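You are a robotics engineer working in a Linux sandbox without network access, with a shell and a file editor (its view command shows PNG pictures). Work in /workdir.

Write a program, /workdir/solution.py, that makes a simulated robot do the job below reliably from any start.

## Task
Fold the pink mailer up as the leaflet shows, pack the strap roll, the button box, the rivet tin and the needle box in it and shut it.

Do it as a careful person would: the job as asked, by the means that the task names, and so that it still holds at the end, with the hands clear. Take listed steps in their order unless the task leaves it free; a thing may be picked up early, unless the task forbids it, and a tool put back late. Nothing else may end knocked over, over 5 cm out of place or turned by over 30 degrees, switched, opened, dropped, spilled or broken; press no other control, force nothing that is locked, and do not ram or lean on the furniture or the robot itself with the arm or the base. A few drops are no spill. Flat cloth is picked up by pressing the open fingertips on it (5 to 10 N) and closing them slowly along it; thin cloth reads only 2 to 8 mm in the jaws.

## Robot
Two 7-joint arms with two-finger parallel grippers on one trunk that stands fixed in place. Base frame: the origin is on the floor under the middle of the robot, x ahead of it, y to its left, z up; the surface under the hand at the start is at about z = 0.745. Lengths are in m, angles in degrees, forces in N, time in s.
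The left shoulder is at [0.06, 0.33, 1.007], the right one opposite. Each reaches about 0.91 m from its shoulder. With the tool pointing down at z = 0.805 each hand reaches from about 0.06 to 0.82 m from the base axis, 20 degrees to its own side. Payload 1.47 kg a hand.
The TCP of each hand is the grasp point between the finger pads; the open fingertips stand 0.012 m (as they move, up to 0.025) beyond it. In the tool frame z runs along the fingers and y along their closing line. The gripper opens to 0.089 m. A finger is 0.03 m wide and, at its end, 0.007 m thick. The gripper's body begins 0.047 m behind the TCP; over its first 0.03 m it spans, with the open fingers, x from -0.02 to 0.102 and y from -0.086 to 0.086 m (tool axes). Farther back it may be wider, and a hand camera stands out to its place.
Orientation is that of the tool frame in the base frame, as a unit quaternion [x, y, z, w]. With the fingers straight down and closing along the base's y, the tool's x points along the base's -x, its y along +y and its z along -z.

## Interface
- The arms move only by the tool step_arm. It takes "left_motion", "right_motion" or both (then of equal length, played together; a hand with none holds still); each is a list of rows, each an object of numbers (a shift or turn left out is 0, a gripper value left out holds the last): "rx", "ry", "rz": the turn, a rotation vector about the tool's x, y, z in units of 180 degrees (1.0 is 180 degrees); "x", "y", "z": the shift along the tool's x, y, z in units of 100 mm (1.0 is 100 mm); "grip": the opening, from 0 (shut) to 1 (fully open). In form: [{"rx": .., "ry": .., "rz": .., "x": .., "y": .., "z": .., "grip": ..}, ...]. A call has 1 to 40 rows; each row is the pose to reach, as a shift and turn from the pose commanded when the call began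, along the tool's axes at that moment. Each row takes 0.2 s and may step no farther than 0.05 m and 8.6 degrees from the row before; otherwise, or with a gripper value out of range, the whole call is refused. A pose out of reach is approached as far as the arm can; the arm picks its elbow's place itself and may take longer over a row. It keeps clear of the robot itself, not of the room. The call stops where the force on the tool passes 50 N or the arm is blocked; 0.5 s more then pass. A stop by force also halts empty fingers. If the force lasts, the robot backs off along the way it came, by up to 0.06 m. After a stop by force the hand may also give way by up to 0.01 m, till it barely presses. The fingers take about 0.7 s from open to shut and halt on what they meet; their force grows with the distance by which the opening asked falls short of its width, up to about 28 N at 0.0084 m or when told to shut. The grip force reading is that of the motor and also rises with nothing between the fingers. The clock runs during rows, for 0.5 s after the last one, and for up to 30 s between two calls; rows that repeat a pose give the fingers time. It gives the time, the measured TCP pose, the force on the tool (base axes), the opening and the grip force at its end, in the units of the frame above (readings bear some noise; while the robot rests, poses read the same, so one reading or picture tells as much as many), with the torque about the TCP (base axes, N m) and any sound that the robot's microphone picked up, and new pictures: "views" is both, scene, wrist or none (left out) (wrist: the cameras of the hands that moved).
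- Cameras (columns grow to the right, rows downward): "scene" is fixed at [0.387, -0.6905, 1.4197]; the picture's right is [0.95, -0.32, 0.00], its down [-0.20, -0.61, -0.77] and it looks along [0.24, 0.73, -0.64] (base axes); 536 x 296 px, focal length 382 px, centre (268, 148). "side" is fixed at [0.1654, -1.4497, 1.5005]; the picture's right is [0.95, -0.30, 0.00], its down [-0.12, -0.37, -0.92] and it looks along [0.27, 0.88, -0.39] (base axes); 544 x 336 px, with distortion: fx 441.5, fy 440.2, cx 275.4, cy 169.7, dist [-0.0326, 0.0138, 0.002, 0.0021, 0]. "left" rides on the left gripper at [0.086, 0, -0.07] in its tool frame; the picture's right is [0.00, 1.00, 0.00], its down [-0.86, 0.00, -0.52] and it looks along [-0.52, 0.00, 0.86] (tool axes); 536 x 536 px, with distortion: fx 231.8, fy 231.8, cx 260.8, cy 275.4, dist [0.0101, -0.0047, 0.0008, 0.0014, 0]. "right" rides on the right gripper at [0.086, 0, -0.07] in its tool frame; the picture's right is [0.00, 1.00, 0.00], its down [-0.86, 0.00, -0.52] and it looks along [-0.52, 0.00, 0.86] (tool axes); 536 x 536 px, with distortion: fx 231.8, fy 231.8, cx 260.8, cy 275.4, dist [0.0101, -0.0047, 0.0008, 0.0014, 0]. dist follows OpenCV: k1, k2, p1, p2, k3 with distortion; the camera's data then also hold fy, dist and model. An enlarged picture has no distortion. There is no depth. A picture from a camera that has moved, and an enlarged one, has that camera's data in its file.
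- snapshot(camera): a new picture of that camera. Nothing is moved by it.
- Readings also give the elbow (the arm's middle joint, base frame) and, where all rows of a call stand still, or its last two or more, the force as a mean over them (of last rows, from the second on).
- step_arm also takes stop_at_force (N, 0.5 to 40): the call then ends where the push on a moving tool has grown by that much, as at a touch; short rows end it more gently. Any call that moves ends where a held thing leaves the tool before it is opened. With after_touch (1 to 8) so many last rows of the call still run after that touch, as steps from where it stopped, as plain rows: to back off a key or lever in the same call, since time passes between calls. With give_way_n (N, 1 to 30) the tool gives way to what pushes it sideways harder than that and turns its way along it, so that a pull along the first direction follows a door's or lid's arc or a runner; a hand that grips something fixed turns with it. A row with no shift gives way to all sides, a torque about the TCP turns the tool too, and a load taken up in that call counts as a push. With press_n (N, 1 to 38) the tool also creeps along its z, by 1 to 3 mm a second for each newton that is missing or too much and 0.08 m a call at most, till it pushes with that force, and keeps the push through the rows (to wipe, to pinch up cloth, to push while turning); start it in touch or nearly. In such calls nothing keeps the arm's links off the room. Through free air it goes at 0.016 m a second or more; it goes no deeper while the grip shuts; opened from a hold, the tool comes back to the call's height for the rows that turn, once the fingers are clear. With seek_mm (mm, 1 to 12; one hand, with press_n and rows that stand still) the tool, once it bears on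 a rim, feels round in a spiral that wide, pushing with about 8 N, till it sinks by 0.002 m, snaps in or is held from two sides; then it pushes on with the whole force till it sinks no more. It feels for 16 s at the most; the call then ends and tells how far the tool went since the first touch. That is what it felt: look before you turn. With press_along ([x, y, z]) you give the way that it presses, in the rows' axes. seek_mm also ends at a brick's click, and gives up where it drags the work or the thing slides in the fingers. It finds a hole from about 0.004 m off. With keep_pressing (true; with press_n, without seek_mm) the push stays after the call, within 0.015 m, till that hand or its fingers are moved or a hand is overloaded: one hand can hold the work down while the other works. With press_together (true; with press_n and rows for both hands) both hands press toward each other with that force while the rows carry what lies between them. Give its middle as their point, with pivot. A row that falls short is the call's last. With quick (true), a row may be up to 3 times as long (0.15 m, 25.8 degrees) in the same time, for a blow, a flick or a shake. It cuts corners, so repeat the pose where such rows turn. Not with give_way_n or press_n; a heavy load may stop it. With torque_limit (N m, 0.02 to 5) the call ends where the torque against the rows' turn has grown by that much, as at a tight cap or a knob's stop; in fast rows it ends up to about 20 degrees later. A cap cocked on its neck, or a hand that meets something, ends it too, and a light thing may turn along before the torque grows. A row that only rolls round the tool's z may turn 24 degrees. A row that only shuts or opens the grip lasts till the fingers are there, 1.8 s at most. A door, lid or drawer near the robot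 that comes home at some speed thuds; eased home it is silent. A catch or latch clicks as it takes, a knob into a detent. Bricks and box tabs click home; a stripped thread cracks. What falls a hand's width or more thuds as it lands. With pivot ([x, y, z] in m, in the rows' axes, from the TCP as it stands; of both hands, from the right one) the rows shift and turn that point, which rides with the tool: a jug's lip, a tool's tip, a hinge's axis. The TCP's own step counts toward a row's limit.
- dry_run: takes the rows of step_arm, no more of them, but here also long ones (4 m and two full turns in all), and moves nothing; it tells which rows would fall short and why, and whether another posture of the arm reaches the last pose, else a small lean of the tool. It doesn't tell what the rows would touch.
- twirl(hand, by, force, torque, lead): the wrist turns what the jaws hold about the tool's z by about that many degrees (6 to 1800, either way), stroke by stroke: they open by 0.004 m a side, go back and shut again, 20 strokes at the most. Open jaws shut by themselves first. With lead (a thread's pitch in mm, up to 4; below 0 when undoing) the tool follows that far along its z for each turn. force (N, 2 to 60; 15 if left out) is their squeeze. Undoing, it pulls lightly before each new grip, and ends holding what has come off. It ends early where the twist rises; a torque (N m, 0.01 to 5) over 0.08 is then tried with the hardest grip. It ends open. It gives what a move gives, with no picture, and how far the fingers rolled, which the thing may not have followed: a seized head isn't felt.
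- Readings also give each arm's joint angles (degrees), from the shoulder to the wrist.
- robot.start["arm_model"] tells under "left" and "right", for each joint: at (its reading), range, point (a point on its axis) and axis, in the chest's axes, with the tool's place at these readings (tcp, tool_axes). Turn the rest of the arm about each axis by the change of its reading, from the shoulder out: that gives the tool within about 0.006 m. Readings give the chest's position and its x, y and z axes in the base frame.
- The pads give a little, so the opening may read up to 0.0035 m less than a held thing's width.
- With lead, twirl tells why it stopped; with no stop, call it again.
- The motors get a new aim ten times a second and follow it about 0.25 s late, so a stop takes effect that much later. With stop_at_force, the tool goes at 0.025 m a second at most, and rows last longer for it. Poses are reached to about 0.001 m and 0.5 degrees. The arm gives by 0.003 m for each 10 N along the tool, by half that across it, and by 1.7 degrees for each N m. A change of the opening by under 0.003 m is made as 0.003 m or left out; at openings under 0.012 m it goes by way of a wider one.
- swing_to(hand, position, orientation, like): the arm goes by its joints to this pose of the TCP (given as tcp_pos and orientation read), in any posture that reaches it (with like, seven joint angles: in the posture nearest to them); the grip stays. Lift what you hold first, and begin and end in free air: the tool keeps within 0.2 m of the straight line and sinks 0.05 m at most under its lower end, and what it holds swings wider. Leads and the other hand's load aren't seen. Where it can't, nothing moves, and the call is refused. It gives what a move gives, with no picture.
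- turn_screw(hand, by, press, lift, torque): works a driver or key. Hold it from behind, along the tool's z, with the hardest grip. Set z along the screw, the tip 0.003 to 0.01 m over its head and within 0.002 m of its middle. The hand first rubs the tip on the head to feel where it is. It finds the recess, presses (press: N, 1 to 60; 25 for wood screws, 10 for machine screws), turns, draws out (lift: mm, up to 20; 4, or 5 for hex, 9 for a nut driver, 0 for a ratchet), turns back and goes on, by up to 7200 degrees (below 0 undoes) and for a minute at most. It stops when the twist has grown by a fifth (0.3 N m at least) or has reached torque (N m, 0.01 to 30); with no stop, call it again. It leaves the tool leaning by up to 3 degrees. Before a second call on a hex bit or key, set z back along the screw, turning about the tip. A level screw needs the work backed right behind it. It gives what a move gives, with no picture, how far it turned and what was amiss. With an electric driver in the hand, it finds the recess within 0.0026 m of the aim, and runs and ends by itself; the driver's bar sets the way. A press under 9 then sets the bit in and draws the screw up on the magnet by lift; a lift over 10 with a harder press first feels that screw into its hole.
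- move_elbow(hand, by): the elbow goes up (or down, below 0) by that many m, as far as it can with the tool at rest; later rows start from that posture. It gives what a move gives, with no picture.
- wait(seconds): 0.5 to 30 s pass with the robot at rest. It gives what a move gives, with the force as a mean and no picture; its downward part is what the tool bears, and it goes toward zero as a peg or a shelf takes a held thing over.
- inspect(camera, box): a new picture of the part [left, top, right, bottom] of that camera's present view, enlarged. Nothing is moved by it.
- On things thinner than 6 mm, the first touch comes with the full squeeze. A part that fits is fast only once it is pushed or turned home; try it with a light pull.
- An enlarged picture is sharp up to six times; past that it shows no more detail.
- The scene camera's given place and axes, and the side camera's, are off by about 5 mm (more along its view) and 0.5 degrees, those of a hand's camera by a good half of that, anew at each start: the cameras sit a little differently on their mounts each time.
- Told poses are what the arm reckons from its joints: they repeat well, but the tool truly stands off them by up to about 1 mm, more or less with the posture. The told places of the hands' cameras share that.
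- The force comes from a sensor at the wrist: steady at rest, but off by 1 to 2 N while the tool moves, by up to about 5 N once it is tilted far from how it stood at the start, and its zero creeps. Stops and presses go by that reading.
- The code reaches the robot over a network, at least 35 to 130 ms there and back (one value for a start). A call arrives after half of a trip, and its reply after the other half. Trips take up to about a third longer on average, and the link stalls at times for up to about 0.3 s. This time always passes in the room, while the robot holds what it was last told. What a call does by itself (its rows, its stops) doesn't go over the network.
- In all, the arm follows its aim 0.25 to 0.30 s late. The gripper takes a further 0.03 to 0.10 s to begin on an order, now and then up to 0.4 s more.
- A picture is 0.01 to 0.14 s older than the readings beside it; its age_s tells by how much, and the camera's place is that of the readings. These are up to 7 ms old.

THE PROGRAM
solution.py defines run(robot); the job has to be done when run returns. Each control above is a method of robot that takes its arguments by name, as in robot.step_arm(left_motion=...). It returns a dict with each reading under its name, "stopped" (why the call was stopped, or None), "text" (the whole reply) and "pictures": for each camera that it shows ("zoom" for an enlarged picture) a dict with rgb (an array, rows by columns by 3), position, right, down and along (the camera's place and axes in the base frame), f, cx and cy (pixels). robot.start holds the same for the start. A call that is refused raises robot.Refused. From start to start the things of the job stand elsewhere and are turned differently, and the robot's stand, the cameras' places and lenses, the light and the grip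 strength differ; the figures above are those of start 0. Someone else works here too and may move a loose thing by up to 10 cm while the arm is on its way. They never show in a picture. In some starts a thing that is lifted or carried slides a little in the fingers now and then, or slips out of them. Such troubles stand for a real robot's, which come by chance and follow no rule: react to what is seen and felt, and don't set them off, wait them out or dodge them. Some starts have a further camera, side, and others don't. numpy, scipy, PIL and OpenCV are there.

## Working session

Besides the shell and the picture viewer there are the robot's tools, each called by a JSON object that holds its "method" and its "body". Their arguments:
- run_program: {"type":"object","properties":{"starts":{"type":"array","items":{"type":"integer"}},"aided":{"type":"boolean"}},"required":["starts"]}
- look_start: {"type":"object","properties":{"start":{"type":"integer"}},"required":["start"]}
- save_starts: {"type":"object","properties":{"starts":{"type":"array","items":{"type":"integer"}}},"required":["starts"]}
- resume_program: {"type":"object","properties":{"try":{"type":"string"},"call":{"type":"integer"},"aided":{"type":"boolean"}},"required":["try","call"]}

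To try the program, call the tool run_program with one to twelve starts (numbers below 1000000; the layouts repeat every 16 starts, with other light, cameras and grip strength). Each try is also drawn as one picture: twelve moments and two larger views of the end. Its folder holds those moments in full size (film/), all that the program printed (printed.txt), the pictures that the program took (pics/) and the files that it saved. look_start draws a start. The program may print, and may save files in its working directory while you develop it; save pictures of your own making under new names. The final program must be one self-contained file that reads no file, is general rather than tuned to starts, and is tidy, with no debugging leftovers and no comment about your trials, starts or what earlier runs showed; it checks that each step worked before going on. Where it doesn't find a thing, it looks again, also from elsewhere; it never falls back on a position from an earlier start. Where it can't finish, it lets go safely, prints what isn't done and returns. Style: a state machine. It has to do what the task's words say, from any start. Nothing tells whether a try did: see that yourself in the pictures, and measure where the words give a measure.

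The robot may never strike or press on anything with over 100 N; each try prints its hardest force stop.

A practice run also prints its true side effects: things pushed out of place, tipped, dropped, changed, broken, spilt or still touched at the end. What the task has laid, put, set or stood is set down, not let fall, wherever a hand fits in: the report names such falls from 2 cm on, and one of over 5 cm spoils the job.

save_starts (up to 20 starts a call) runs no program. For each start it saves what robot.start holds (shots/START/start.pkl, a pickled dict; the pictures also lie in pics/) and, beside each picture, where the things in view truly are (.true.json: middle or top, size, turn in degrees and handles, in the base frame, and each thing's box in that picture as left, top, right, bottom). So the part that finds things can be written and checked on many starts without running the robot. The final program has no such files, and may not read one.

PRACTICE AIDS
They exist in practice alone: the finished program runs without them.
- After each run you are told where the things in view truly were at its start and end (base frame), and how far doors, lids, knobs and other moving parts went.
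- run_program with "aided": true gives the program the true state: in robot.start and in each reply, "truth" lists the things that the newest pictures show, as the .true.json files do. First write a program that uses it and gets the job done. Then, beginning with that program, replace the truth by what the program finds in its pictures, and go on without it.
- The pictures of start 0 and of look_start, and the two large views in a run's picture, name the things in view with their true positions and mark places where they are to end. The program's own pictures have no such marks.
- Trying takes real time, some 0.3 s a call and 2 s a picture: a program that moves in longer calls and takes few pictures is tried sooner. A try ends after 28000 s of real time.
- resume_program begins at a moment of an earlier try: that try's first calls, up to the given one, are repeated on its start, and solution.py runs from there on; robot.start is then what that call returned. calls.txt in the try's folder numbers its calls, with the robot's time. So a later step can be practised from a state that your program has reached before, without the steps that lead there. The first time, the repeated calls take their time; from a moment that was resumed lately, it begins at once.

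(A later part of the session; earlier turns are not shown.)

```bash
cd /workdir; cat dev/rig.py dev/dbg.py; cat dev/exp1.py
```

```text
import re

import numpy as np
import cv2
from scipy.optimize import least_squares
from scipy.spatial.transform import Rotation

# Lengths are in mm and angles in degrees unless a name says otherwise.
HANDS = {1: "left", -1: "right"}
DOWN = np.diag([-1.0, 1.0, -1.0])       # fingers down, closing along v, camera towards the robot
HALF_TURN = np.diag([-1.0, -1.0, 1.0])
UP = np.array([0.0, 0.0, 1.0])
JAW = 88.8
TABLE = 745.0
CARD = 3.0
ELBOW_UP = [20, 0, 0, 120, 0, 65, -140]  # joint angles of an easy posture over the table


def sin(a):
    return np.sin(np.radians(a))


def cos(a):
    return np.cos(np.radians(a))


def turn(axis, a):
    return Rotation.from_euler(axis, a, degrees=True).as_matrix()


def span(a, b, step):
    """Evenly spaced values after a, up to and including b."""
    return np.linspace(a, b, int(np.ceil(abs(b - a) / step - 1e-6)) + 1)[1:]


def tip_length(width):
    """How far the fingertips stand beyond the TCP at this opening."""
    return np.interp(width / JAW, [0, .1, .2, .35, .5, .62, .75, .88, 1], [24.1, 24.8, 25.1, 24.9, 23.7, 22.1, 19.6, 16.4, 12.3])


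class Pose:
    """TCP place and axes in the base frame, and the opening."""

    def __init__(self, p, R, width):
        self.p, self.R, self.width = np.array(p, float), R, float(width)

    def shifted(self, d, width=None):
        return Pose(self.p + d, self.R, self.width if width is None else width)

    def toward(self, other, t):
        rotvec = Rotation.from_matrix(self.R.T @ other.R).as_rotvec()
        return Pose(self.p + t * (other.p - self.p), self.R @ Rotation.from_rotvec(t * rotvec).as_matrix(),
                    self.width + t * (other.width - self.width))

    def angle_to(self, other):
        return np.degrees(Rotation.from_matrix(self.R.T @ other.R).magnitude())


class Frame:
    """The mailer's floor: u towards the lid, v to the left, z up from the table."""

    def __init__(self, x, y, yaw, z=TABLE):
        self.origin, self.yaw, self.R = np.array([x, y, z], float), yaw, turn("z", yaw)

    def point(self, p, side=1):
        return self.origin + (np.asarray(p, float) * [1, side, 1]) @ self.R.T

    def local(self, p, side=1):
        return ((np.asarray(p, float) - self.origin) @ self.R) * [1, side, 1]

    def pose(self, side, tip, R, width, pad=0, across=0):
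        """Pose that puts a fingertip point at tip; written for the left hand, mirrored for the right.

        pad is +1 or -1 for the end of that finger's pad and 0 for the point between the two."""
        mirror = np.diag([1.0, side, 1.0])
        tcp = np.asarray(tip, float) - R @ [across, pad * width / 2, tip_length(width)]
        return Pose(self.point(tcp, side), self.R @ mirror @ R @ mirror, width)


class Trouble(Exception):
    """A step did not turn out as it should."""


class Rig:
    """Turns lists of poses into step_arm rows and keeps track of what was commanded."""

    def __init__(self, robot):
        self.robot = robot
        self.reply = robot.start
        self.aim = {s: self.measured(s) for s in HANDS}
        self.unsure = {s: False for s in HANDS}
        self.clicks = 0
        self.carrier = None         # the hand that carries an item
        self.shoulder = 1000 * np.add(robot.start["arm_model"]["left"]["point"][0], robot.start["chest position"])

    def read(self, side, name):
        return np.array(self.reply[HANDS[side] + "_" + name], float)

    def measured(self, side):
        return Pose(1000 * self.read(side, "tcp_pos"), Rotation.from_quat(self.read(side, "orientation")).as_matrix(),
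                    1000 * self.read(side, "width"))

    def force(self, side):
        return self.read(side, "contact_force")

    def resync(self, side):
        now = self.measured(side)
        self.aim[side] = Pose(now.p, now.R, self.aim[side].width)

    def dense(self, side, waypoints, step, swing):
        poses, last = [], self.aim[side]
        for goal in waypoints:
            count = max(1, np.linalg.norm(goal.p - last.p) / step, last.angle_to(goal) / swing)
            poses += [last.toward(goal, t) for t in span(0, 1, 1 / np.ceil(count))]
            last = goal
        return poses

    def rows(self, side, poses):
        start, rows = self.aim[side], []
        for pose in poses:
            shift = start.R.T @ (pose.p - start.p) / 100
            rotvec = Rotation.from_matrix(start.R.T @ pose.R).as_rotvec() / np.pi
            values = [*shift, *rotvec, np.clip(pose.width / JAW, 0, 1)]
            rows.append(dict(zip(("x", "y", "z", "rx", "ry", "rz", "grip"), map(float, values))))
        return rows

    def call(self, chunk, options):
        """One step_arm call; tells what kept it from its last row, if anything."""
        self.reply = self.robot.step_arm(**{HANDS[s] + "_motion": self.rows(s, poses) for s, poses in chunk.items()}, **options)
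        self.clicks += self.reply["text"].count("click")
        short = self.reply["stopped"] or " ".join(line for line in self.reply["text"].split("\n") if "out of reach" in line)
        for s, poses in chunk.items():
            self.aim[s] = poses[-1]
            if short or "press_n" in options:
                self.resync(s)
                self.unsure[s] = True
            elif self.unsure[s] and np.linalg.norm(self.force(s)) < 1.5:
                self.resync(s)
                self.unsure[s] = False
        if short and "stop_at_force" not in options and "left the" not in short: print("   SHORT", short[:170], [self.read(s, "joint angles").round() for s in HANDS], [self.force(s) for s in HANDS])  # dbg
        return short

    def raise_elbow(self, side):
        """Raises an elbow that has sagged to either side, since a wall may stand close by."""
        shoulder = self.shoulder * [1, side, 1]
        way = (self.aim[side].p - 260 * self.aim[side].R[:, 2] - shoulder)[:2]
        if abs(np.linalg.det([way / np.linalg.norm(way), (1000 * self.read(side, "elbow") - shoulder)[:2]])) > 35:
            self.reply = self.robot.move_elbow(hand=HANDS[side], by=.3)

    def swing(self, side, pose, like=ELBOW_UP):
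        self.reply = self.robot.swing_to(hand=HANDS[side], position=(pose.p / 1000).tolist(),
                                         orientation=Rotation.from_matrix(pose.R).as_quat().tolist(), like=like)
        self.resync(side)

    def unwind(self, side):
        """In free air, undoes the twist that a shoulder gathers while its upper arm stands upright."""
        self.raise_elbow(side)
        joints = self.read(side, "joint angles").tolist()
        if abs(joints[2]) > 45:
            self.swing(side, self.aim[side], [joints[0] + joints[2], 0, 0, *joints[3:]])

    def plan(self, paths, step, swing):
        todo = {s: self.dense(s, way, step, swing) for s, way in paths.items()}
        length = max(map(len, todo.values()))
        return {s: poses + poses[-1:] * (length - len(poses)) for s, poses in todo.items()}, length

    def move(self, paths, step=45, swing=8.3, slack=6, **options):
        """Plays {side: waypoints}. With stop_at_force it tells whether something was touched."""
        if swing > 8.6:
            options["quick"] = True
        for _ in range(12):
            todo, length = self.plan(paths, step, swing)
            done = 40
            short = self.call({s: poses[:done] for s, poses in todo.items()}, options)
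            if "as much as was asked" in short:
                return True
            if "passed its limit" in short or "blocked" in short:
                raise Trouble("a hand ran into something")
            if "left the tool" in short:
                if self.carrier in paths:
                    raise Trouble("the item slipped out of the jaws")
                done = int(re.search(r"row (\d+)", short).group(1)) - 1
            if done >= length:
                if short and any(np.linalg.norm(self.aim[s].p - poses[-1].p) > slack or self.aim[s].angle_to(poses[-1]) > 1.5 * slack
                                 for s, poses in todo.items()):
                    raise Trouble("a pose is out of reach")
                return False
            paths = {s: poses[done:] for s, poses in todo.items()}
        raise Trouble("a move kept being stopped")

    def go(self, side, *waypoints, **options):
        return self.move({side: waypoints}, **options)

    def travel(self, paths):
        """A brisk move through free air, with the elbows up."""
        for s in paths:
            self.raise_elbow(s)
        self.move(paths, step=60, swing=18, slack=25)

    def press(self, side, direction, newtons, waypoints, **options):
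        along = [float(x) for x in self.aim[side].R.T @ direction]
        self.go(side, *waypoints, press_n=newtons, press_along=along, slack=np.inf, **options)

    def wait(self, seconds):
        self.reply = self.robot.wait(seconds=seconds)


# ---- debugging
_HEARD=[]
def _T(r):
    return {t['name'].replace('pink mailer','').strip():t for t in r.get('truth',[])}
def _ab(n): return ''.join(w[0] for w in n.replace(' wall','').replace('wall ','').replace('lid wing','wing').replace(' flap','').split())
def _say(self,tag='',z=0,log=False):
    r=self.rig.reply; t=_T(r)
    s=' '.join(_ab(n)+'=%.0f'%x['now'] for n,x in sorted(t.items()) if 'now' in x and abs(x['now'])>1.5)
    b=t.get('')
    if z: s+=' Z '+' '.join(_ab(n)+'=%.0f'%(1000*x['centre'][2]-746.5) for n,x in sorted(t.items()) if 'now' in x and _ab(n) in('lbe','rbe','li','ri','t','b'))
    f=lambda k:' '.join('%.1f'%x for x in r[k+'_contact_force'])
    print('%.0f'%r['time'],tag,'|',s,'|',b and '%.0f %.0f %.0f y%.0f t%.0f'%(*(1000*np.array(b['centre'])),b['yaw']+90,b['tilt']) or '','| L',f('left'),'R',f('right'),' '.join(_HEARD),file=open('log.txt','a')); _HEARD.clear()
def _seen(self,views,m):
    self.say('SEEN %.1f %.1f y%.1f %s mis %.2f'%(m['x'],m['y'],m['yaw'],' '.join(_ab(n)+'=%.0f'%m[n] for n in sorted(self.loose)),mismatch(views,m)),log=True)
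    import pickle
    self.count=getattr(self,'count',0)+1
    for v in views:
        im=v.rgb[...,::-1].copy(); cs,_=cv2.findContours((v.draw(m)>.5).astype(np.uint8),cv2.RETR_LIST,cv2.CHAIN_APPROX_NONE); cv2.drawContours(im,cs,-1,(0,255,0),1)
        cv2.imwrite('fit%02d_%s.jpg'%(self.count,v.hand),(im*(.7+.3*v.clear[...,None])).astype(np.uint8))
Job.say=_say; Job.seen=_seen
_ARM={'left': {'at': [71.76, -25.66, -42.3, 123.94, -17.4, 76.39, -143.34], 'range': [[-175.0, 175.0], [-116.0, 118.0], [-175.0, 175.0], [-3.0, 181.0], [-175.0, 175.0], [-95.0, 178.0], [-175.0, 175.0]], 'point': [[0.06, 0.33, 0.0], [0.06, 0.33, 0.0], [0.0203, 0.4505, 0.2641], [0.0648, 0.4283, 0.2809], [0.3596, 0.2378, 0.2713], [0.3596, 0.2378, 0.2713], [0.4204, 0.1925, 0.1742]], 'axis': [[0.0, 0.0, -1.0], [0.9498, 0.313, 0.0], [0.1355, -0.4112, -0.9014], [0.5125, 0.8077, -0.2914], [-0.7791, 0.5801, 0.2376], [0.5971, 0.8022, -0.0009], [0.0024, -0.0006, 1.0]], 'slides': [False, False, False, False, False, False, False], 'tcp': [0.42, 0.1926, 0.0244], 'tool_axes': [[-1.0, 0.0, 0.0024], [0.0, 1.0, 0.0006], [-0.0024, 0.0006, -1.0]]}, 'right': {'at': [83.4, -16.67, -49.47, 112.56, -12.84, 78.74, -142.3], 'range': [[-175.0, 175.0], [-116.0, 118.0], [-175.0, 175.0], [-3.0, 181.0], [-175.0, 175.0], [-95.0, 178.0], [-175.0, 175.0]], 'point': [[0.06, -0.33, 0.0], [0.06, -0.33, 0.0], [0.0503, -0.4135, 0.2807], [0.0937, -0.3856, 0.2905], [0.3817, -0.1848, 0.2976], [0.3817, -0.1848, 0.2976], [0.4418, -0.1383, 0.2006]], 'axis': [[0.0, 0.0, 1.0], [-0.9934, 0.1149, 0.0], [-0.033, -0.2849, 0.958], [-0.5619, 0.798, 0.218], [0.7759, 0.5998, -0.1955], [-0.6116, 0.7912, 0.0], [-0.0002, -0.0001, -1.0]], 'slides': [False, False, False, False, False, False, False], 'tcp': [0.4418, -0.1383, 0.0508], 'tool_axes': [[-1.0, 0.0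, 0.0002], [0.0, 1.0, -0.0001], [-0.0002, -0.0001, -1.0]]}}
def _plain(x):
    if isinstance(x,Frame): return ('Frame',*map(float,x.origin[:2]),float(x.yaw))
    if isinstance(x,Pose): return ('Pose',x.p.tolist(),x.R.tolist(),x.width)
    if isinstance(x,np.ndarray): return ('arr',x.round(3).tolist())
    if isinstance(x,dict): return {k:_plain(v) for k,v in x.items()}
    if isinstance(x,list): return [_plain(v) for v in x]
    if isinstance(x,(float,np.floating)): return round(float(x),3)
    return x
def _rich(x):
    if isinstance(x,tuple) and x and x[0]=='Frame': return Frame(*x[1:])
    if isinstance(x,tuple) and x and x[0]=='Pose': return Pose(x[1],np.array(x[2]),x[3])
    if isinstance(x,tuple) and x and x[0]=='arr': return np.array(x[1],np.float32)
    if isinstance(x,dict): return {k:_rich(v) for k,v in x.items()}
    if isinstance(x,list): return [_rich(v) for v in x]
    return x
def _dump(job,state):
    d={k:_plain(v) for k,v in vars(job).items() if k not in('robot','rig','last','count')}
    open('state_%s.txt'%state,'w').write(repr(dict(d,carrier=job.rig.carrier,aim=_plain(job.rig.aim),time=job.rig.reply['time'])))
Job.mark=_dump
class _Spy:
    def __init__(s,robot): s.r=robot; s.start=robot.start; s.Refused=robot.Refused; s.q=[robot.start[h+'_joint angles'] for h in('left','right')]
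    def __getattr__(s,name):
        def f(**k):
            import pickle,sys
            r=getattr(s.r,name)(**k)
            _HEARD.extend(l[:150] for l in r['text'].split('\n') if re.search('heard|left the tool',l))
            if name=='snapshot' and 'truth' in r: s.job.rig.reply={**s.job.rig.reply,'truth':r['truth']}
            if name in('step_arm','move_elbow','swing_to'):
                fr=sys._getframe(); names=[]
                while fr: names.append(fr.f_code.co_name); fr=fr.f_back
                q=[r[h+'_joint angles'] for h in('left','right')]
                pickle.dump(dict(name=name,k=k,q0=s.q,q=q,t=r['time'],stopped=r['stopped'],where=[n for n in names if hasattr(Job,n)][:3],f=[r[h+'_contact_force'] for h in('left','right')]),open('spy.pkl','ab')); s.q=q
            return r
        return f
def make(robot,init=None):
    robot=_Spy(robot)
    robot.start.setdefault('arm_model',_ARM)
    job=robot.job=Job(robot)
    if init:
        init=_rich(init); init.pop('time',0); job.rig.aim=init.pop('aim',job.rig.aim); job.rig.carrier=init.pop('carrier',None)
        for k,v in init.items(): setattr(job,k,v)
    return job
def drive(robot,state='survey',until='done',init=None,hook=None):
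    job=make(robot,init); seen={}
    if hook: hook(job)
    while state not in(until,'done'):
        print('==',state,'%.1f'%job.rig.reply['time'],file=open('log.txt','a'))
        seen[state]=seen.get(state,0)+1; _dump(job,state+(str(seen[state]) if seen[state]>1 else ''))
        try: state=getattr(job,state)()
        except (Trouble,robot.Refused) as e:
            print('%.0f'%job.rig.reply['time'],state,'TROUBLE',str(e)[:200]); job.say('TROUBLE '+str(e)[:200])
            for c in('left','right','scene'): robot.snapshot(camera=c)
            state=job.setback(state)
    _dump(job,state)
    return job
```

```bash
cd /workdir; cat dev/see.py dev/see2.py
```

```text
# ---------------------------------------------------------------- the mailer's shape

def rectangle(u0, u1, v0, v1):
    return [(u0, v0), (u1, v0), (u1, v1), (u0, v1)]


def mailer_panels():
    """name: (parent, point on the crease, direction away from it, outline), all in the flat blank."""
    notch = [(-124 + 10 * sin(a), -10 * cos(a)) for a in range(0, 181, 30)]
    tuck = [(244.3, 81.5), (282, 81.5), (291, 78), (296, 72), (298.5, 63)]
    panels = {"floor": (None, (0, 0), (1, 0), rectangle(-61.5, 61.5, -98, 98)),
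              "front": ("floor", (-61.5, 0), (-1, 0), [(-61.5, -95), (-124, -95), *notch, (-124, 95), (-61.5, 95)]),
              "back": ("floor", (61.5, 0), (1, 0), rectangle(61.5, 124.5, -95, 95)),
              "lid": ("back", (124.5, 0), (1, 0), rectangle(124.5, 244.3, -87, 87)),
              "tuck": ("lid", (244.3, 0), (1, 0), tuck + [(u, -v) for u, v in tuck[::-1]])}
    ear = [(64, 95), (122, 95), (119.5, 127.5), (106.5, 151.3), (64, 151.3)]
    wing = [(125, 87), (127, 96), (133, 107), (155, 127), (177, 140), (217, 140), (235, 87)]
    tabs = [(55.5, 228), (41, 228), (40, 230.3), (22, 230.3), (21, 228)]
    inner = [(-58, 168), (58, 168), *tabs, *[(-u, v) for u, v in tabs[::-1]]]
    for s, side in HANDS.items():
        for name, parent, v, outline in (("front ear", "front", 95, [(-u, v) for u, v in ear]), ("back ear", "back", 95, ear),
                                         ("outer", "floor", 98, rectangle(-63, 63, 98, 161)),
                                         ("top", side + " outer", 161, rectangle(-58, 58, 161, 168)),
                                         ("inner", side + " top", 168, inner), ("wing", "lid", 87, wing)):
            panels[f"{side} {name}"] = (parent, (0, s * v), (0, s), [(a, s * b) for a, b in outline])
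    return panels


PANELS = mailer_panels()


def placements(model):
    """Rotation and shift that take each panel from the flat blank to the base frame."""
    box = Frame(model["x"], model["y"], model["yaw"])
    placed = {"floor": (box.R, box.origin)}
    for name, (parent, (u, v), (du, dv), _) in list(PANELS.items())[1:]:
        fold = turn("y", -du * model.get(name, 0)) if du else turn("x", dv * model.get(name, 0))
        crease = np.array([u, v, CARD / 2])
        R, shift = placed[parent]
        placed[name] = (R @ fold, shift + R @ (crease - fold @ crease))
    return placed


def lifted(outline, z):
    return np.column_stack([outline, np.full(len(outline), z)])


def cut_edges(name):
    """Indices of the outline's edges that are cut, not creased."""
    outline = np.array(PANELS[name][3], float)
    creases = [(np.array(at), np.array(way)) for other, (parent, at, way, _) in PANELS.items() if parent and name in (other, parent)]
    return [i for i in range(len(outline)) if not any(np.abs((outline[[i - 1, i]] - at) @ way).max() < .1 for at, way in creases)]


SLOTS = [lifted(rectangle(e * 19.5, e * 43.5, s * 89.7, s * 92.7), 1.5) for e in (1, -1) for s in (1, -1)]
CUTS = {name: cut_edges(name) for name in PANELS}


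# ---------------------------------------------------------------- pictures

MOUNT = ("pitch", "pan", "roll", "right", "down", "along", "bleed")     # a hand camera's errors; bleed is of edges, in pixels
OPEN_TIP = np.array([14.1, 49.6, 12.3])                         # what the camera sees as the end of an open finger
BALL = np.array([(cos(a) * cos(b), sin(a) * cos(b), sin(b)) for a in range(0, 360, 30) for b in range(-90, 91, 30)])


def arm_balls(tool, elbow):
    """Balls that cover a hand and its forearm."""
    spots = [((0, s * (tool.width / 2 + 3), z), 16) for s in (1, -1) for z in (12, -4)]
    spots += [((0, s * y, z), r) for s in (1, -1) for y, z, r in ((12 + tool.width / 2, -30, 22), (25 + tool.width / 4, -60, 32), (25, -100, 45))]
    spots += [((88, 0, -80), 26), ((55, 0, -105), 26), ((0, 0, -150), 55), ((0, 0, -200), 58)]
    wrist = tool.p - 260 * tool.R[:, 2]
    return [(tool.p + tool.R @ at, r) for at, r in spots] + [(wrist + t * (elbow - wrist), 65) for t in np.linspace(0, 1, 8)]


class View:
    """An undistorted hand-camera picture with its colours told relative to the table's."""

    def __init__(self, hand, picture, tool, table=None, other=None):
        self.hand, self.tool = hand, tool
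        self.K = np.array([[picture["f"], 0, picture["cx"] - .5], [0, picture.get("fy", picture["f"]), picture["cy"] - .5], [0, 0, 1]])
        self.rgb = cv2.undistort(np.ascontiguousarray(picture["rgb"]), self.K, np.array(picture.get("dist", np.zeros(5)), float))
        self.told = 1000 * np.array(picture["position"], float), np.column_stack([picture["right"], picture["down"], picture["along"]])
        self.mount({})
        logs = np.log(cv2.GaussianBlur(self.rgb.astype(np.float32), (0, 0), .7) + 6)
        colour = np.dstack([logs[..., 0] - logs[..., 1], logs[..., 2] - logs[..., 1], logs[..., 1]]).astype(np.float32)
        self.table = self.table_colour(colour) if table is None else table
        self.red, self.blue, self.light = np.moveaxis(colour - self.table, 2, 0)
        self.pink = ramp(self.red + self.blue, .26, .46) * ramp(self.red, .14, .22) * ramp(self.blue, .02, .08) * (self.light > -1.9)
        disc = cv2.getStructuringElement(cv2.MORPH_ELLIPSE, (5, 5))
        light = np.ascontiguousarray(self.light)
        striped = cv2.morphologyEx(light, cv2.MORPH_CLOSE, disc) - cv2.morphologyEx(light, cv2.MORPH_OPEN, disc)
        self.pink *= 1 - ramp(striped, .12, .3)
        self.clear = self.unhidden(other)

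    @staticmethod
    def table_colour(colour):
        """The table is the large, bright, greenest part of the picture."""
        pixels = cv2.blur(colour, (7, 7))[:420:3, ::3].reshape(-1, 3)
        pixels = pixels[pixels[:, 2] > np.percentile(pixels[:, 2], 90) - .6]
        magenta = pixels[:, 0] + pixels[:, 1]
        return np.median(pixels[magenta < np.percentile(magenta, 8) + .06], axis=0)

    def unhidden(self, other):
        """The part of the picture that this hand and the other arm, given as balls, leave free."""
        hidden = np.zeros(self.pink.shape, np.uint8)
        half, tip = self.tool.width / 2, tip_length(self.tool.width)
        for s in (1, -1):
            for block in ([(0, 0), (8, 0), (0, 42), (16, 42)], [(-14, 40), (18, 36), (-25, 62), (55, 60)]):
                corners = np.array([(x, s * (half + y), tip - back) for y, back in block for x in (-16, 16)])
                cv2.fillConvexPoly(hidden, cv2.convexHull(self.project(self.tool.p + corners @ self.tool.R.T).astype(np.int32)), 1)
        for centre, radius in other or ():
            if (centre - self.place) @ self.axes[:, 2] > radius / 2:
                ball = centre + radius * BALL
                cv2.fillConvexPoly(hidden, cv2.convexHull(np.clip(self.project(ball), -3e3, 3e3).astype(np.int32)), 1)
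        hidden = cv2.dilate(hidden, np.ones((17, 17), np.uint8))
        hidden[410:], hidden[:3], hidden[:, :3], hidden[:, -3:] = 1, 1, 1, 1
        return 1 - hidden.astype(np.float32)

    def mount(self, model):
        offsets = np.array([model.get(f"{self.hand} {name}", 0) for name in MOUNT])
        place, axes = self.told
        self.place, self.axes = place + axes @ offsets[3:6], axes @ turn("xyz", offsets[:3])
        return self

    def project(self, points):
        seen = (points - self.place) @ self.axes
        return (seen / np.maximum(seen[..., 2:], 8)) @ self.K[:2].T

    def on_plane(self, pixels, z):
        rays = np.column_stack([pixels, np.ones(len(pixels))]) @ np.linalg.inv(self.K).T @ self.axes.T
        return self.place + rays * ((z - self.place[2]) / rays[:, 2:])

    def fingertips(self):
        """Pairs of a fingertip's place and the pixel where it shows, for fully open fingers."""
        found = []
        for s in (1, -1) if self.tool.width > JAW - 1 else ():
            tip = self.tool.p + self.tool.R @ (OPEN_TIP * [1, s, 1])
            left, top = np.round(self.project(tip)).astype(int) - 24
            patch = np.exp(self.light[top:top + 48, left:left + 48])
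            ground = np.percentile(patch[:8], 10)
            dark = 1 - ramp(patch, .35 * ground, .85 * ground)
            rows = np.flatnonzero((dark > .5).sum(axis=1) > 5)
            if ground > .55 and len(rows) and 8 < rows[0] < 38:
                end = dark[rows[0] - 4:rows[0] + 4]
                column = end[5:].sum(axis=0) @ np.arange(48) / end[5:].sum()
                row = rows[0] + 3.5 - end[:, int(column) - 2:int(column) + 4].sum(axis=0).mean()
                found.append((tip, np.array([left + column, top + row])))
        return found

    def draw(self, model):
        """Where the picture would be pink: on the card's faces, but not on its cut edges."""
        self.mount(model)
        canvas = np.zeros((2 * len(self.rgb),) * 2, np.uint8)
        fixed = lambda points: np.round((self.project(points) * 2 + .5) * 16).astype(np.int32)
        layers = []
        for name, (R, shift) in placements(model).items():
            faces = [lifted(PANELS[name][3], z) @ R.T + shift for z in (0, CARD)]
            middle = faces[0].mean(axis=0)
            if (self.place - middle) @ R[:, 2] < 0:
                faces.reverse()
            layers.append((middle[2] > TABLE + 6, -np.linalg.norm(self.place - middle), name, faces))
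        for raised, _, name, (far, near) in sorted(layers, key=lambda layer: layer[:2]):
            near, far = fixed(near), fixed(far)
            for i in CUTS[name] if raised else ():
                cv2.fillConvexPoly(canvas, np.array([near[i - 1], near[i], far[i], far[i - 1]]), 0, shift=4)
            cv2.fillPoly(canvas, [near], 255, shift=4)
            if name == "floor":
                cv2.fillPoly(canvas, [fixed(Frame(model["x"], model["y"], model["yaw"]).point(slot)) for slot in SLOTS], 60, shift=4)
        drawn = cv2.resize(canvas, None, fx=.5, fy=.5, interpolation=cv2.INTER_AREA).astype(np.float32) / 255
        rim = cv2.morphologyEx(drawn, cv2.MORPH_GRADIENT, cv2.getStructuringElement(cv2.MORPH_CROSS, (3, 3)))
        return drawn + rim * model.get(self.hand + " bleed", 0) / 2


def ramp(x, low, high):
    return np.clip((x - low) / (high - low), 0, 1)


def misfit(views, model, blur):
    shrink, parts = max(1, int(blur / 1.5)), []
    for view in views:
        gap = cv2.resize((view.draw(model) - view.pink) * view.clear, None, fx=1 / shrink, fy=1 / shrink, interpolation=cv2.INTER_AREA)
        parts.append(cv2.GaussianBlur(gap, (0, 0), blur / shrink).ravel() * shrink)
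    return np.concatenate(parts)


def fit(views, model, names, blurs=(8, 8, 4, 4, 2, 2, 1.2, 1.2), also=lambda model: []):
    """Adjusts the named values of the model till its drawing matches the pictures."""
    model = dict(model)
    for blur in blurs:
        errors = lambda changes: np.concatenate([misfit(views, {**model, **changes}, blur), also({**model, **changes})])
        steps = np.array([.12 if name.split()[-1] in ("yaw", *MOUNT[:3]) else .4 for name in names]) * blur
        slopes = np.array([errors({name: model.get(name, 0) + step}) - errors({name: model.get(name, 0) - step})
                           for name, step in zip(names, steps)]) / 2
        used = np.abs(slopes).max(axis=0) > 1e-3
        slopes, now = slopes[:, used], errors({})[used]
        change = np.linalg.solve(slopes @ slopes.T + .1 * np.eye(len(names)), -slopes @ now)
        for name, amount in zip(names, change * steps * min(1, 6 / (np.abs(change).max() + 1e-6))):
            model[name] = model.get(name, 0) + amount
    return model


def cost(views, model):
    return np.sum(misfit(views, model, 3) ** 2)


def scan(views, model, creases):
    """The model with each of these creases at the angle, of a coarse set, that suits the pictures best."""
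    for name in creases * 2:
        model = min(({**model, name: angle} for angle in range(0, 106, 15)), key=lambda guess: cost(views, guess))
    return model


def calibrate(views, model):
    """Finds the flat blank and, from its perspective and the fingertips, how the camera of these views really sits."""
    names = [f"{views[0].hand} {name}" for name in MOUNT]
    spread = np.array([.3, .3, .3, 2, 2, 2, 1])
    tips = [(view, *tip) for view in views for tip in view.mount({}).fingertips()]

    def also(trial):
        return np.concatenate([[trial.get(name, 0) for name in names] / spread] +
                              [2 * (view.mount(trial).project(place) - pixel) for view, place, pixel in tips])
    return fit(views, model, ["x", "y", "yaw"] + names, (4, 4, 3, 3, 2, 2, 1.5, 1.5, 1.5), also)


def mismatch(views, model):
    """The share of the drawn mailer that the pictures don't bear out, and the reverse."""
    drawn = [view.draw(model) * view.clear for view in views]
    wrong = sum(cv2.erode(np.abs(d - view.pink * view.clear), np.ones((3, 3))).sum() for d, view in zip(drawn, views))
    return wrong / (sum(d.sum() for d in drawn) + 1)


# ---------------------------------------------------------------- the table from above

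CELL = 3.0
GRID = np.dstack(np.meshgrid(np.arange(120, 960, CELL), np.arange(-750, 750, CELL), indexing="ij"))


def from_above(views, layer, z=TABLE + CARD):
    """Map of a picture layer on a level plane, and of where that plane is seen."""
    total, seen = 0, 0
    for view in views:
        pixels = view.project(np.dstack([GRID, np.full(GRID.shape[:2], z)])).astype(np.float32)
        total = total + cv2.remap((layer(view) * view.clear).astype(np.float32), pixels, None, cv2.INTER_LINEAR)
        seen = seen + cv2.remap(view.clear, pixels, None, cv2.INTER_LINEAR)
    return total / np.maximum(seen, 1e-3), seen > .5


def find_blank(views):
    """Rough place of the flat blank, or None."""
    pink, seen = from_above(views, lambda view: view.pink)
    votes, best = np.where(seen, 2 * pink - 1, 0).astype(np.float32), (0.45, None)
    for yaw in range(-66, 67, 6):
        stencil = np.zeros((221, 221), np.float32)
        for *_, outline in PANELS.values():
            corners = np.array(outline) @ turn("z", yaw)[:2, :2].T / CELL + 110
            cv2.fillPoly(stencil, [np.round(corners[:, ::-1]).astype(np.int32)], 1)
        score = cv2.filter2D(votes, -1, stencil / stencil.sum(), borderType=cv2.BORDER_CONSTANT)
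        if score.max() > best[0]:
            x, y = GRID[np.unravel_index(score.argmax(), score.shape)]
            best = (score.max(), {"x": x, "y": y, "yaw": yaw})
    return best[1]


def find_table_edge(views):
    green, _ = from_above(views, lambda view: (np.abs(view.red) < .09) & (np.abs(view.blue) < .09) & (view.light > -.6), TABLE)
    green = cv2.morphologyEx((green > .5).astype(np.uint8), cv2.MORPH_OPEN, np.ones((5, 5), np.uint8))
    columns = green.any(axis=0) & (np.abs(GRID[0, :, 1]) < 450)
    return np.percentile(GRID[green.argmax(axis=0), 0, 0][columns], 20)


def find_tray_rims(views, edge):
    rim, _ = from_above(views, lambda view: (view.red - view.blue > .3) & (view.red > .1) & (view.light > -.8), TABLE + 10)
    count, labels, stats, _ = cv2.connectedComponentsWithStats(((rim > .45) & (GRID[..., 0] > edge + 15)).astype(np.uint8))
    return GRID[(labels > 0) & (stats[labels, cv2.CC_STAT_AREA] > 15)]


def work_place(model, edge, rims):
    """Where to fold: square to the robot, within easy reach, with room for a finger beside both flaps."""
    x = min(edge + 215, 495)
    ends = np.array([(u, s * v, 0) for s in (1, -1) for u, v in ((-58, 230), (-30, 230), (0, 230), (30, 230), (58, 230), (120, 150), (200, 141))])

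    def room(y, t):
        at = Frame(*((1 - t) * np.array([model["x"], model["y"], model["yaw"]]) + t * np.array([x, y, 0])))
        return np.linalg.norm(at.point(ends)[:, None, :2] - rims, axis=2).min(initial=99)

    def merit(y):
        return min(room(y, 1) - 12, min(room(y, t) for t in (.2, .4, .6, .8)), 25) - .04 * abs(y)
    return Frame(x, max(model["y"] + np.arange(-60, 61, 3), key=merit), 0)


# ---------------------------------------------------------------- the things to pack

class Item:
    """A flat box or round thing: its size, its colour, and where and how it is set in the mailer."""

    def __init__(self, size, colour, place, lean=0, tilt=0, roll=0, shiny=False):
        self.size, self.colour, self.place = size, colour, place
        self.lean, self.tilt, self.roll = lean, tilt, roll
        self.round = size[0] == size[1]
        self.width = size[0] if roll else size[1]
        outline = [(cos(a), sin(a)) for a in range(0, 360, 10)] if self.round else rectangle(-1, 1, -1, 1)
        self.corners = np.vstack([lifted(np.array(outline) * size[:2] / 2, z) for z in (size[2] if shiny else 0, size[2])])


ITEMS = {
    "button box": Item((40, 60, 18), lambda v: (v.blue < -.6) & (v.red - v.blue / 4 < .75) & (v.red + v.blue < -.3), (-22, 37), lean=-6),
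    "needle box": Item((30, 75, 17), lambda v: (v.red < -.22) & (v.blue > .03) & (v.light > -1.2), (-15, -36), tilt=-4, roll=90),
    "strap roll": Item((52, 52, 20), lambda v: (v.blue > .11) & (v.red > -.05) & (v.blue > v.red + .07) & (v.light < -.4), (30, 33), lean=-4, tilt=18),
    "rivet tin": Item((50, 50, 18), lambda v: (np.abs(v.red - .12) < .09) & (np.abs(v.blue - .095) < .095) & (v.light > -1.2), (30, -33), lean=-4, tilt=18, shiny=True),
}
TRAY = TABLE + 5
ROSE = np.array([(cos(a), sin(a)) for a in range(0, 360, 10)]).T


def match_item(view, item, outline, z):
    """The place at which the item's silhouette best fits an outline in the picture, and by how many mm the two differ."""
    extent, middle = (outline @ ROSE).max(axis=0) + .5, view.on_plane(outline, z + item.size[2] / 2).mean(axis=0)
    gaps = lambda p: (view.project(Frame(*p, z).point(item.corners)) @ ROSE).max(axis=0) - extent
    start = min(([*middle[:2], yaw] for yaw in ([0] if item.round else range(-90, 90, 15))), key=lambda p: np.std(gaps(p)))
    found = least_squares(gaps, start, x_scale=[1, 1, 2], loss="soft_l1", max_nfev=20)
    return Frame(*found.x, z), np.sqrt(np.mean(found.fun ** 2)) * ((middle - view.place) @ view.axes[:, 2]) / view.K[0, 0]


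def find_item(views, item, z=TRAY):
    """Place of the item as it stands on a level surface, and how badly it fits (in mm); the place is None if nothing is like it."""
    best = None, 7
    for view in views:
        mask = cv2.morphologyEx((item.colour(view) * view.clear).astype(np.uint8), cv2.MORPH_OPEN, np.ones((3, 3), np.uint8))
        for contour in cv2.findContours(mask, cv2.RETR_EXTERNAL, cv2.CHAIN_APPROX_SIMPLE)[0]:
            outline = cv2.convexHull(contour)[:, 0].astype(float)
            ground = view.on_plane(outline, z + item.size[2])
            share = cv2.contourArea(ground[:, :2].astype(np.float32)) / (item.size[0] * item.size[1])
            in_reach = np.all((ground[:, 0] > 250) & (ground[:, 0] < 820) & (np.abs(ground[:, 1]) < 700))
            if in_reach and .3 < share < 3 and cv2.contourArea(contour) > .6 * cv2.contourArea(cv2.convexHull(contour)):
                best = min(best, match_item(view, item, outline, z), key=lambda found: found[1])
    return best
```

```bash
cd /workdir; cat dev/res.py; cat dev/j6.py; cat dev/seat.py; cat dev/lg.sh; cat dev/fall.sh
```

```text
# res.py RUN MARK [STATE] [UNTIL] : builds solution.py to resume from a dumped state; prints the call number
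import sys,subprocess,glob
run=glob.glob('/workdir/runs/%s*'%sys.argv[1])[0]; mark=sys.argv[2]
state=sys.argv[3] if len(sys.argv)>3 else mark; until=sys.argv[4] if len(sys.argv)>4 else 'done'
d=open(f'{run}/state_{mark}.txt').read(); t=eval(d)['time']
calls=[l.split() for l in open(run+'/calls.txt') if l.strip() and l.split()[0].isdigit()]
n=[int(c[0]) for c in calls if float(c[1])<=t+.06 and c[3] not in('snapshot','inspect')][-1]
subprocess.run(['/workdir/dev/mk.sh',f'drive(robot,{state!r},{until!r},{d})'])
print(run.split('/')[-1],'call',n)
import re,sys; sys.path.insert(0,'/workdir/dev')
from fake import *
W={}
for i in map(int,sys.argv[1:]):
    for e in run(i,os.environ.get('U','done')).log:
        k=re.sub(r':\d+','',e['where']) if 0 else e['where']
        if abs(e['q'][5])<float(os.environ.get('M',15)): W.setdefault(k,{}).setdefault('%d%s'%(i,e['h'][0]),[]).append(e['q'][5])
for k,v in W.items(): print('%-36s'%k,' '.join('%s:%.0f..%.0f'%(a,min(b),max(b)) for a,b in v.items()))
import sys,re,glob
for run in sorted(sum((glob.glob(f'/workdir/runs/{a}*') for a in sys.argv[1:]),[])):
    try: L=open(run+'/log.txt').read().split('\n')
    except: continue
    out=None; done=set(); n=0
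    for i,l in enumerate(L):
        p=l.split('|')
        if len(p)<4 or len(p[0].split())<2: continue
        A=dict(re.findall(r'(\w+)=(-?\d+)',p[1].split(' Z ')[0])); f=p[3].split(); F={'l':f[1:4],'r':f[5:8]}; tag=p[0].split()[1]; t=p[2].split()
        if tag=='SEEN' and t: err=(float(p[0].split()[2])-float(t[0]),float(p[0].split()[3])-float(t[1]))
        if tag=='FELT' and t: err=(err[0],float(p[0].split()[5])-float(t[1]))
        if tag=='rolled':
            if out: print(out)
            n+=1; q=L[i+1].split('|')[3].split(); s='l' if float(q[3])>float(q[7]) else 'r'
            out='%s %s out%+.1f x%+.0f: '%(run.split('/')[-1].replace('start',''),s,err[1]*(1 if s=='l' else -1),err[0])
            if n>2: out=None
        if out and tag in('rolled','squeezed','dragged','pressed') and len(out)<170:
            out+=' %s%s %s/%s%s'%(tag[0].upper(),p[0].split()[3] if tag=='squeezed' else '',A.get(s+'i',''),A.get(s+'t',''),('(%s,%s)'%tuple(F[s][1:]) if tag=='dragged' else '')+(' CLICK' if 'click' in l else ''))
    if out: print(out)
#!/bin/bash
cat /workdir/runs/$1*/log.txt | sed -E 's/\b(lbe|lfe|rbe|rfe|li|lo|lt|ri|ro|rt)=[0-9-]+ //g; s/np.float64//g; s/array//g' | cut -c1-${2:-200}
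#!/bin/bash
export OMP_NUM_THREADS=1 OPENBLAS_NUM_THREADS=1; cd /workdir
python3 dev/fake.py 0 1 2 3 4 5 6 7 > /tmp/fa.txt 2>&1 & python3 dev/fake.py 8 9 10 11 12 13 14 15 > /tmp/fb.txt 2>&1; wait; cat /tmp/fa.txt /tmp/fb.txt | sed "s/'//g"
```

```bash
cd /workdir; diff dev/old/job2_058.py dev/job2.py; diff dev/old/job1_058.py dev/job1.py; python3 dev/seat.py 058 060
```

```text
161,164c161,171
<         near = self.look(*HANDS)
<         views += near
<         self.model = calibrate(views if mismatch(views, self.model) < .06 else near, self.model)
<         self.seen(near, self.model)  # dbg
---
>         steady = self.look(*HANDS)
>         views += steady
>         for roll in (90, 165):
>             before = self.box.origin
>             self.rig.travel({s: [self.hover(s, -55, 175, 135, 40, roll)] * 2 for s in HANDS})
>             views += self.look(*HANDS)
>             steady = views[-2:] + (steady if np.linalg.norm(self.box.origin - before) < 15 else [])
>         for hand in HANDS.values():
>             self.model = calibrate([view for view in steady if view.hand == hand], self.model)
>         self.seen(steady[:2], self.model)  # dbg
>         self.say("mounts " + str([round(float(self.model[h + " " + n]), 1) for h in HANDS.values() for n in MOUNT]))  # dbg
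179,180c186
<         rig.travel({-s: [self.hover(-s, 45, 170, 170, 0, a) for a in (60, 120)] + [floor_presser(self.box, -s, 110)] * 2,
<                     s: [self.hover(s, -100, 110, 130, 76, 70)]})
---
>         rig.travel({-s: [floor_presser(self.box, -s, 110)] * 2, s: [self.hover(s, -100, 110, 130, 76, 70)]})
338a345
>                 self.feel_corner(s)
350a358,369
>     def feel_corner(self, s):
>         """Finds the box's side by touch, since rolling a wall over needs more precision than the pictures give."""
>         rig, box = self.rig, self.box
>         outward = box.R @ [0, s, 0]
>         rig.travel({s: [corner_feeler(box, s, 30).shifted(45 * UP), corner_feeler(box, s, 12)]})
>         if not rig.go(s, corner_feeler(box, s, -12), step=1.2, stop_at_force=3):
>             raise Trouble("the box's corner was not felt")
>         error = (rig.measured(s).p - corner_feeler(box, s, 0).p + .15 * rig.force(s)) @ outward
>         self.say("FELT %.1f -> y %.1f" % (error, (box.origin + error * outward)[1]))  # dbg
>         self.model["x"], self.model["y"] = (box.origin + error * outward)[:2]
>         rig.go(s, corner_feeler(self.box, s, 15), corner_feeler(self.box, s, 40).shifted(45 * UP))
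> 
354,356c373,377
<         edge, hoisted = np.array([228, 36]), wall_grip(self.held, -s).shifted(47 * UP)
<         rig.move({s: [side_scoop(box, s, edge + [8, 50], 35, 0), side_scoop(box, s, edge + [22, -22], 35, 0)], -s: [hoisted]})
<         rig.go(s, side_scoop(box, s, edge, 35, 28), step=12)
---
>         edge, hoisted = np.array([228, 43]), wall_grip(self.held, -s).shifted(55 * UP)
>         rig.move({s: [side_scoop(box, s, edge + [8, 45], 35, 0), side_scoop(box, s, edge + [16, -19], 35, 0)], -s: [hoisted]})
>         self.say("hoisted", 1)  # dbg
>         rig.go(s, side_scoop(box, s, edge, 35, 24), step=12)
>         self.say("scooped", 1)  # dbg
359c380
<         rig.move({s: rise + rise[-1:] * 4 + rise[:2:-2] + [side_lifter(box, s, 20)], -s: [hoisted.shifted(-47 * t * UP) for t in span(0, 1, .2)]})
---
>         rig.move({s: rise + rise[-1:] * 4 + rise[:2:-2] + [side_lifter(box, s, 20)], -s: [hoisted.shifted(-55 * t * UP) for t in span(0, 1, .2)]})
58a59,63
> def corner_feeler(box, s, gap):
>     """Shut fingers with the back of the inner tip against the crease between the front wall and its ear."""
>     return box.pose(s, [-68, 103.4 + gap, 36], leaning(12, 12, 180), 0)
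> 
> 
058_1 l out+0.3 x+0:  R 61/90 S19.2 87/81 S9.6 110/70 D 110/70(5.9,23.3) P 89/91 CLICK
058_1 r out+5.5 x-0:  R 6/89 S33.2 7/97 S34.0 9/99 S34.0 9/99 S34.0 9/99 S34.0 9/99
058_10 l out-0.8 x-1:  R 54/98 S20.7 79/86 S9.2 109/71 D 100/80(5.7,21.6) CLICK P 87/94
058_10 r out+2.3 x-2:  R 54/99 S22.3 73/91 S9.2 109/71 D 107/73(-4.5,26.0) P 91/88 CLICK P /
058_11 l out+2.2 x+1:  R 64/89 S9.2 108/72 D 108/72(8.4,27.2) P 86/94 CLICK
058_11 r out-2.0 x-1:  R 49/100 S22.5 70/92 S9.2 109/71 D 108/72(-6.7,22.8) P 86/94 CLICK P /
058_2 l out+1.1 x-2:  R 55/96 S19.5 85/83 S9.6 109/71 D 100/80(5.5,21.7) CLICK P 86/94
058_2 r out+5.2 x+2:  R 60/100 S43.2 63/98 S45.9 63/98 S47.1 63/98 S47.1 63/98 S47.1 63/98
058_3 l out+0.8 x+0:  R 64/88 S9.3 110/70 D 109/71(7.8,28.0) P 91/89 CLICK
058_3 r out+1.8 x+2:  R 54/99 S22.5 71/92 S9.3 110/70 D 100/80(-1.5,22.9) CLICK P 93/87 P /
058_4 l out+1.7 x+0:  R 59/96 S9.2 109/71 D 100/80(4.6,25.4) CLICK P 91/89
058_4 r out+3.2 x-2:  R 55/99 S23.1 67/95 S9.2 109/71 D 107/73(-2.6,24.5) P 92/88 CLICK P /
058_7 l out+0.6 x-0:  R 61/93 S18.2 90/79 S9.3 109/71 D 109/71(6.1,23.7) P 90/90 CLICK
058_7 r out-0.8 x+3:  R 52/99 S23.0 68/94 S9.3 108/72 D 108/73(-7.1,25.1) P 87/94 CLICK P /
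058_8 l out+0.8 x-1:  R 56/95 S19.6 83/84 S9.1 109/71 D 109/72(4.6,24.2) P 90/90 CLICK
058_8 r out+0.7 x+2:  R 53/100 S22.8 69/94 S9.1 108/73 D 100/81(-4.7,23.0) CLICK P 86/94 P /
060_1 l out+1.6 x-2:  R 60/91 S19.6 83/84 S9.2 110/70 D 109/72(5.3,24.6) P 88/92 CLICK
060_1 l out-2.1 x-1:  R 88/91 S2.8 88/91 D 88/91(1.5,6.8) P 88/91 S2.8 88/91 D 88/91(1.0,6.3) P 88/91 S2.8 88/91 D 88/91(1.0,7.0) P 88/91 S2.8 88/91 D 88/91(1.2,6.6) P 88/91
060_12 r out-2.5 x-3:  R 56/93 S20.8 79/87 S9.2 110/70 D 110/70(-9.1,17.8) P 63/94 S52.8 59/58 S52.8 62/56 S52.4 62/56
060_12 r out-1.3 x-5:  R -38/155 S43.2 -38/159 S27.2 /159 S3.2 82/98 D 83/98(1.4,16.5) P 65/116 S3.2 58/125 D 58/124(1.4,27.7) P 56/126 S3.6 58/125 D 58/125(-0.4,26.7) P 56/126
060_14 r out+3.2 x+1:  R 62/93 S9.4 109/71 D 104/76(-5.6,27.7) P 92/87 CLICK
060_14 l out+2.2 x-0:  R 52/99 S21.8 74/90 S9.4 109/71 D 100/80(1.5,20.1) CLICK P 89/90
060_8 l out-0.8 x-1:  R 58/91 S21.3 78/87 S9.7 108/72 D 108/72(9.8,23.9) P 86/94 CLICK
060_8 r out+3.0 x+0:  R 52/99 S22.0 74/90 S9.1 109/71 D 107/73(-1.2,20.3) P 90/90 CLICK
```

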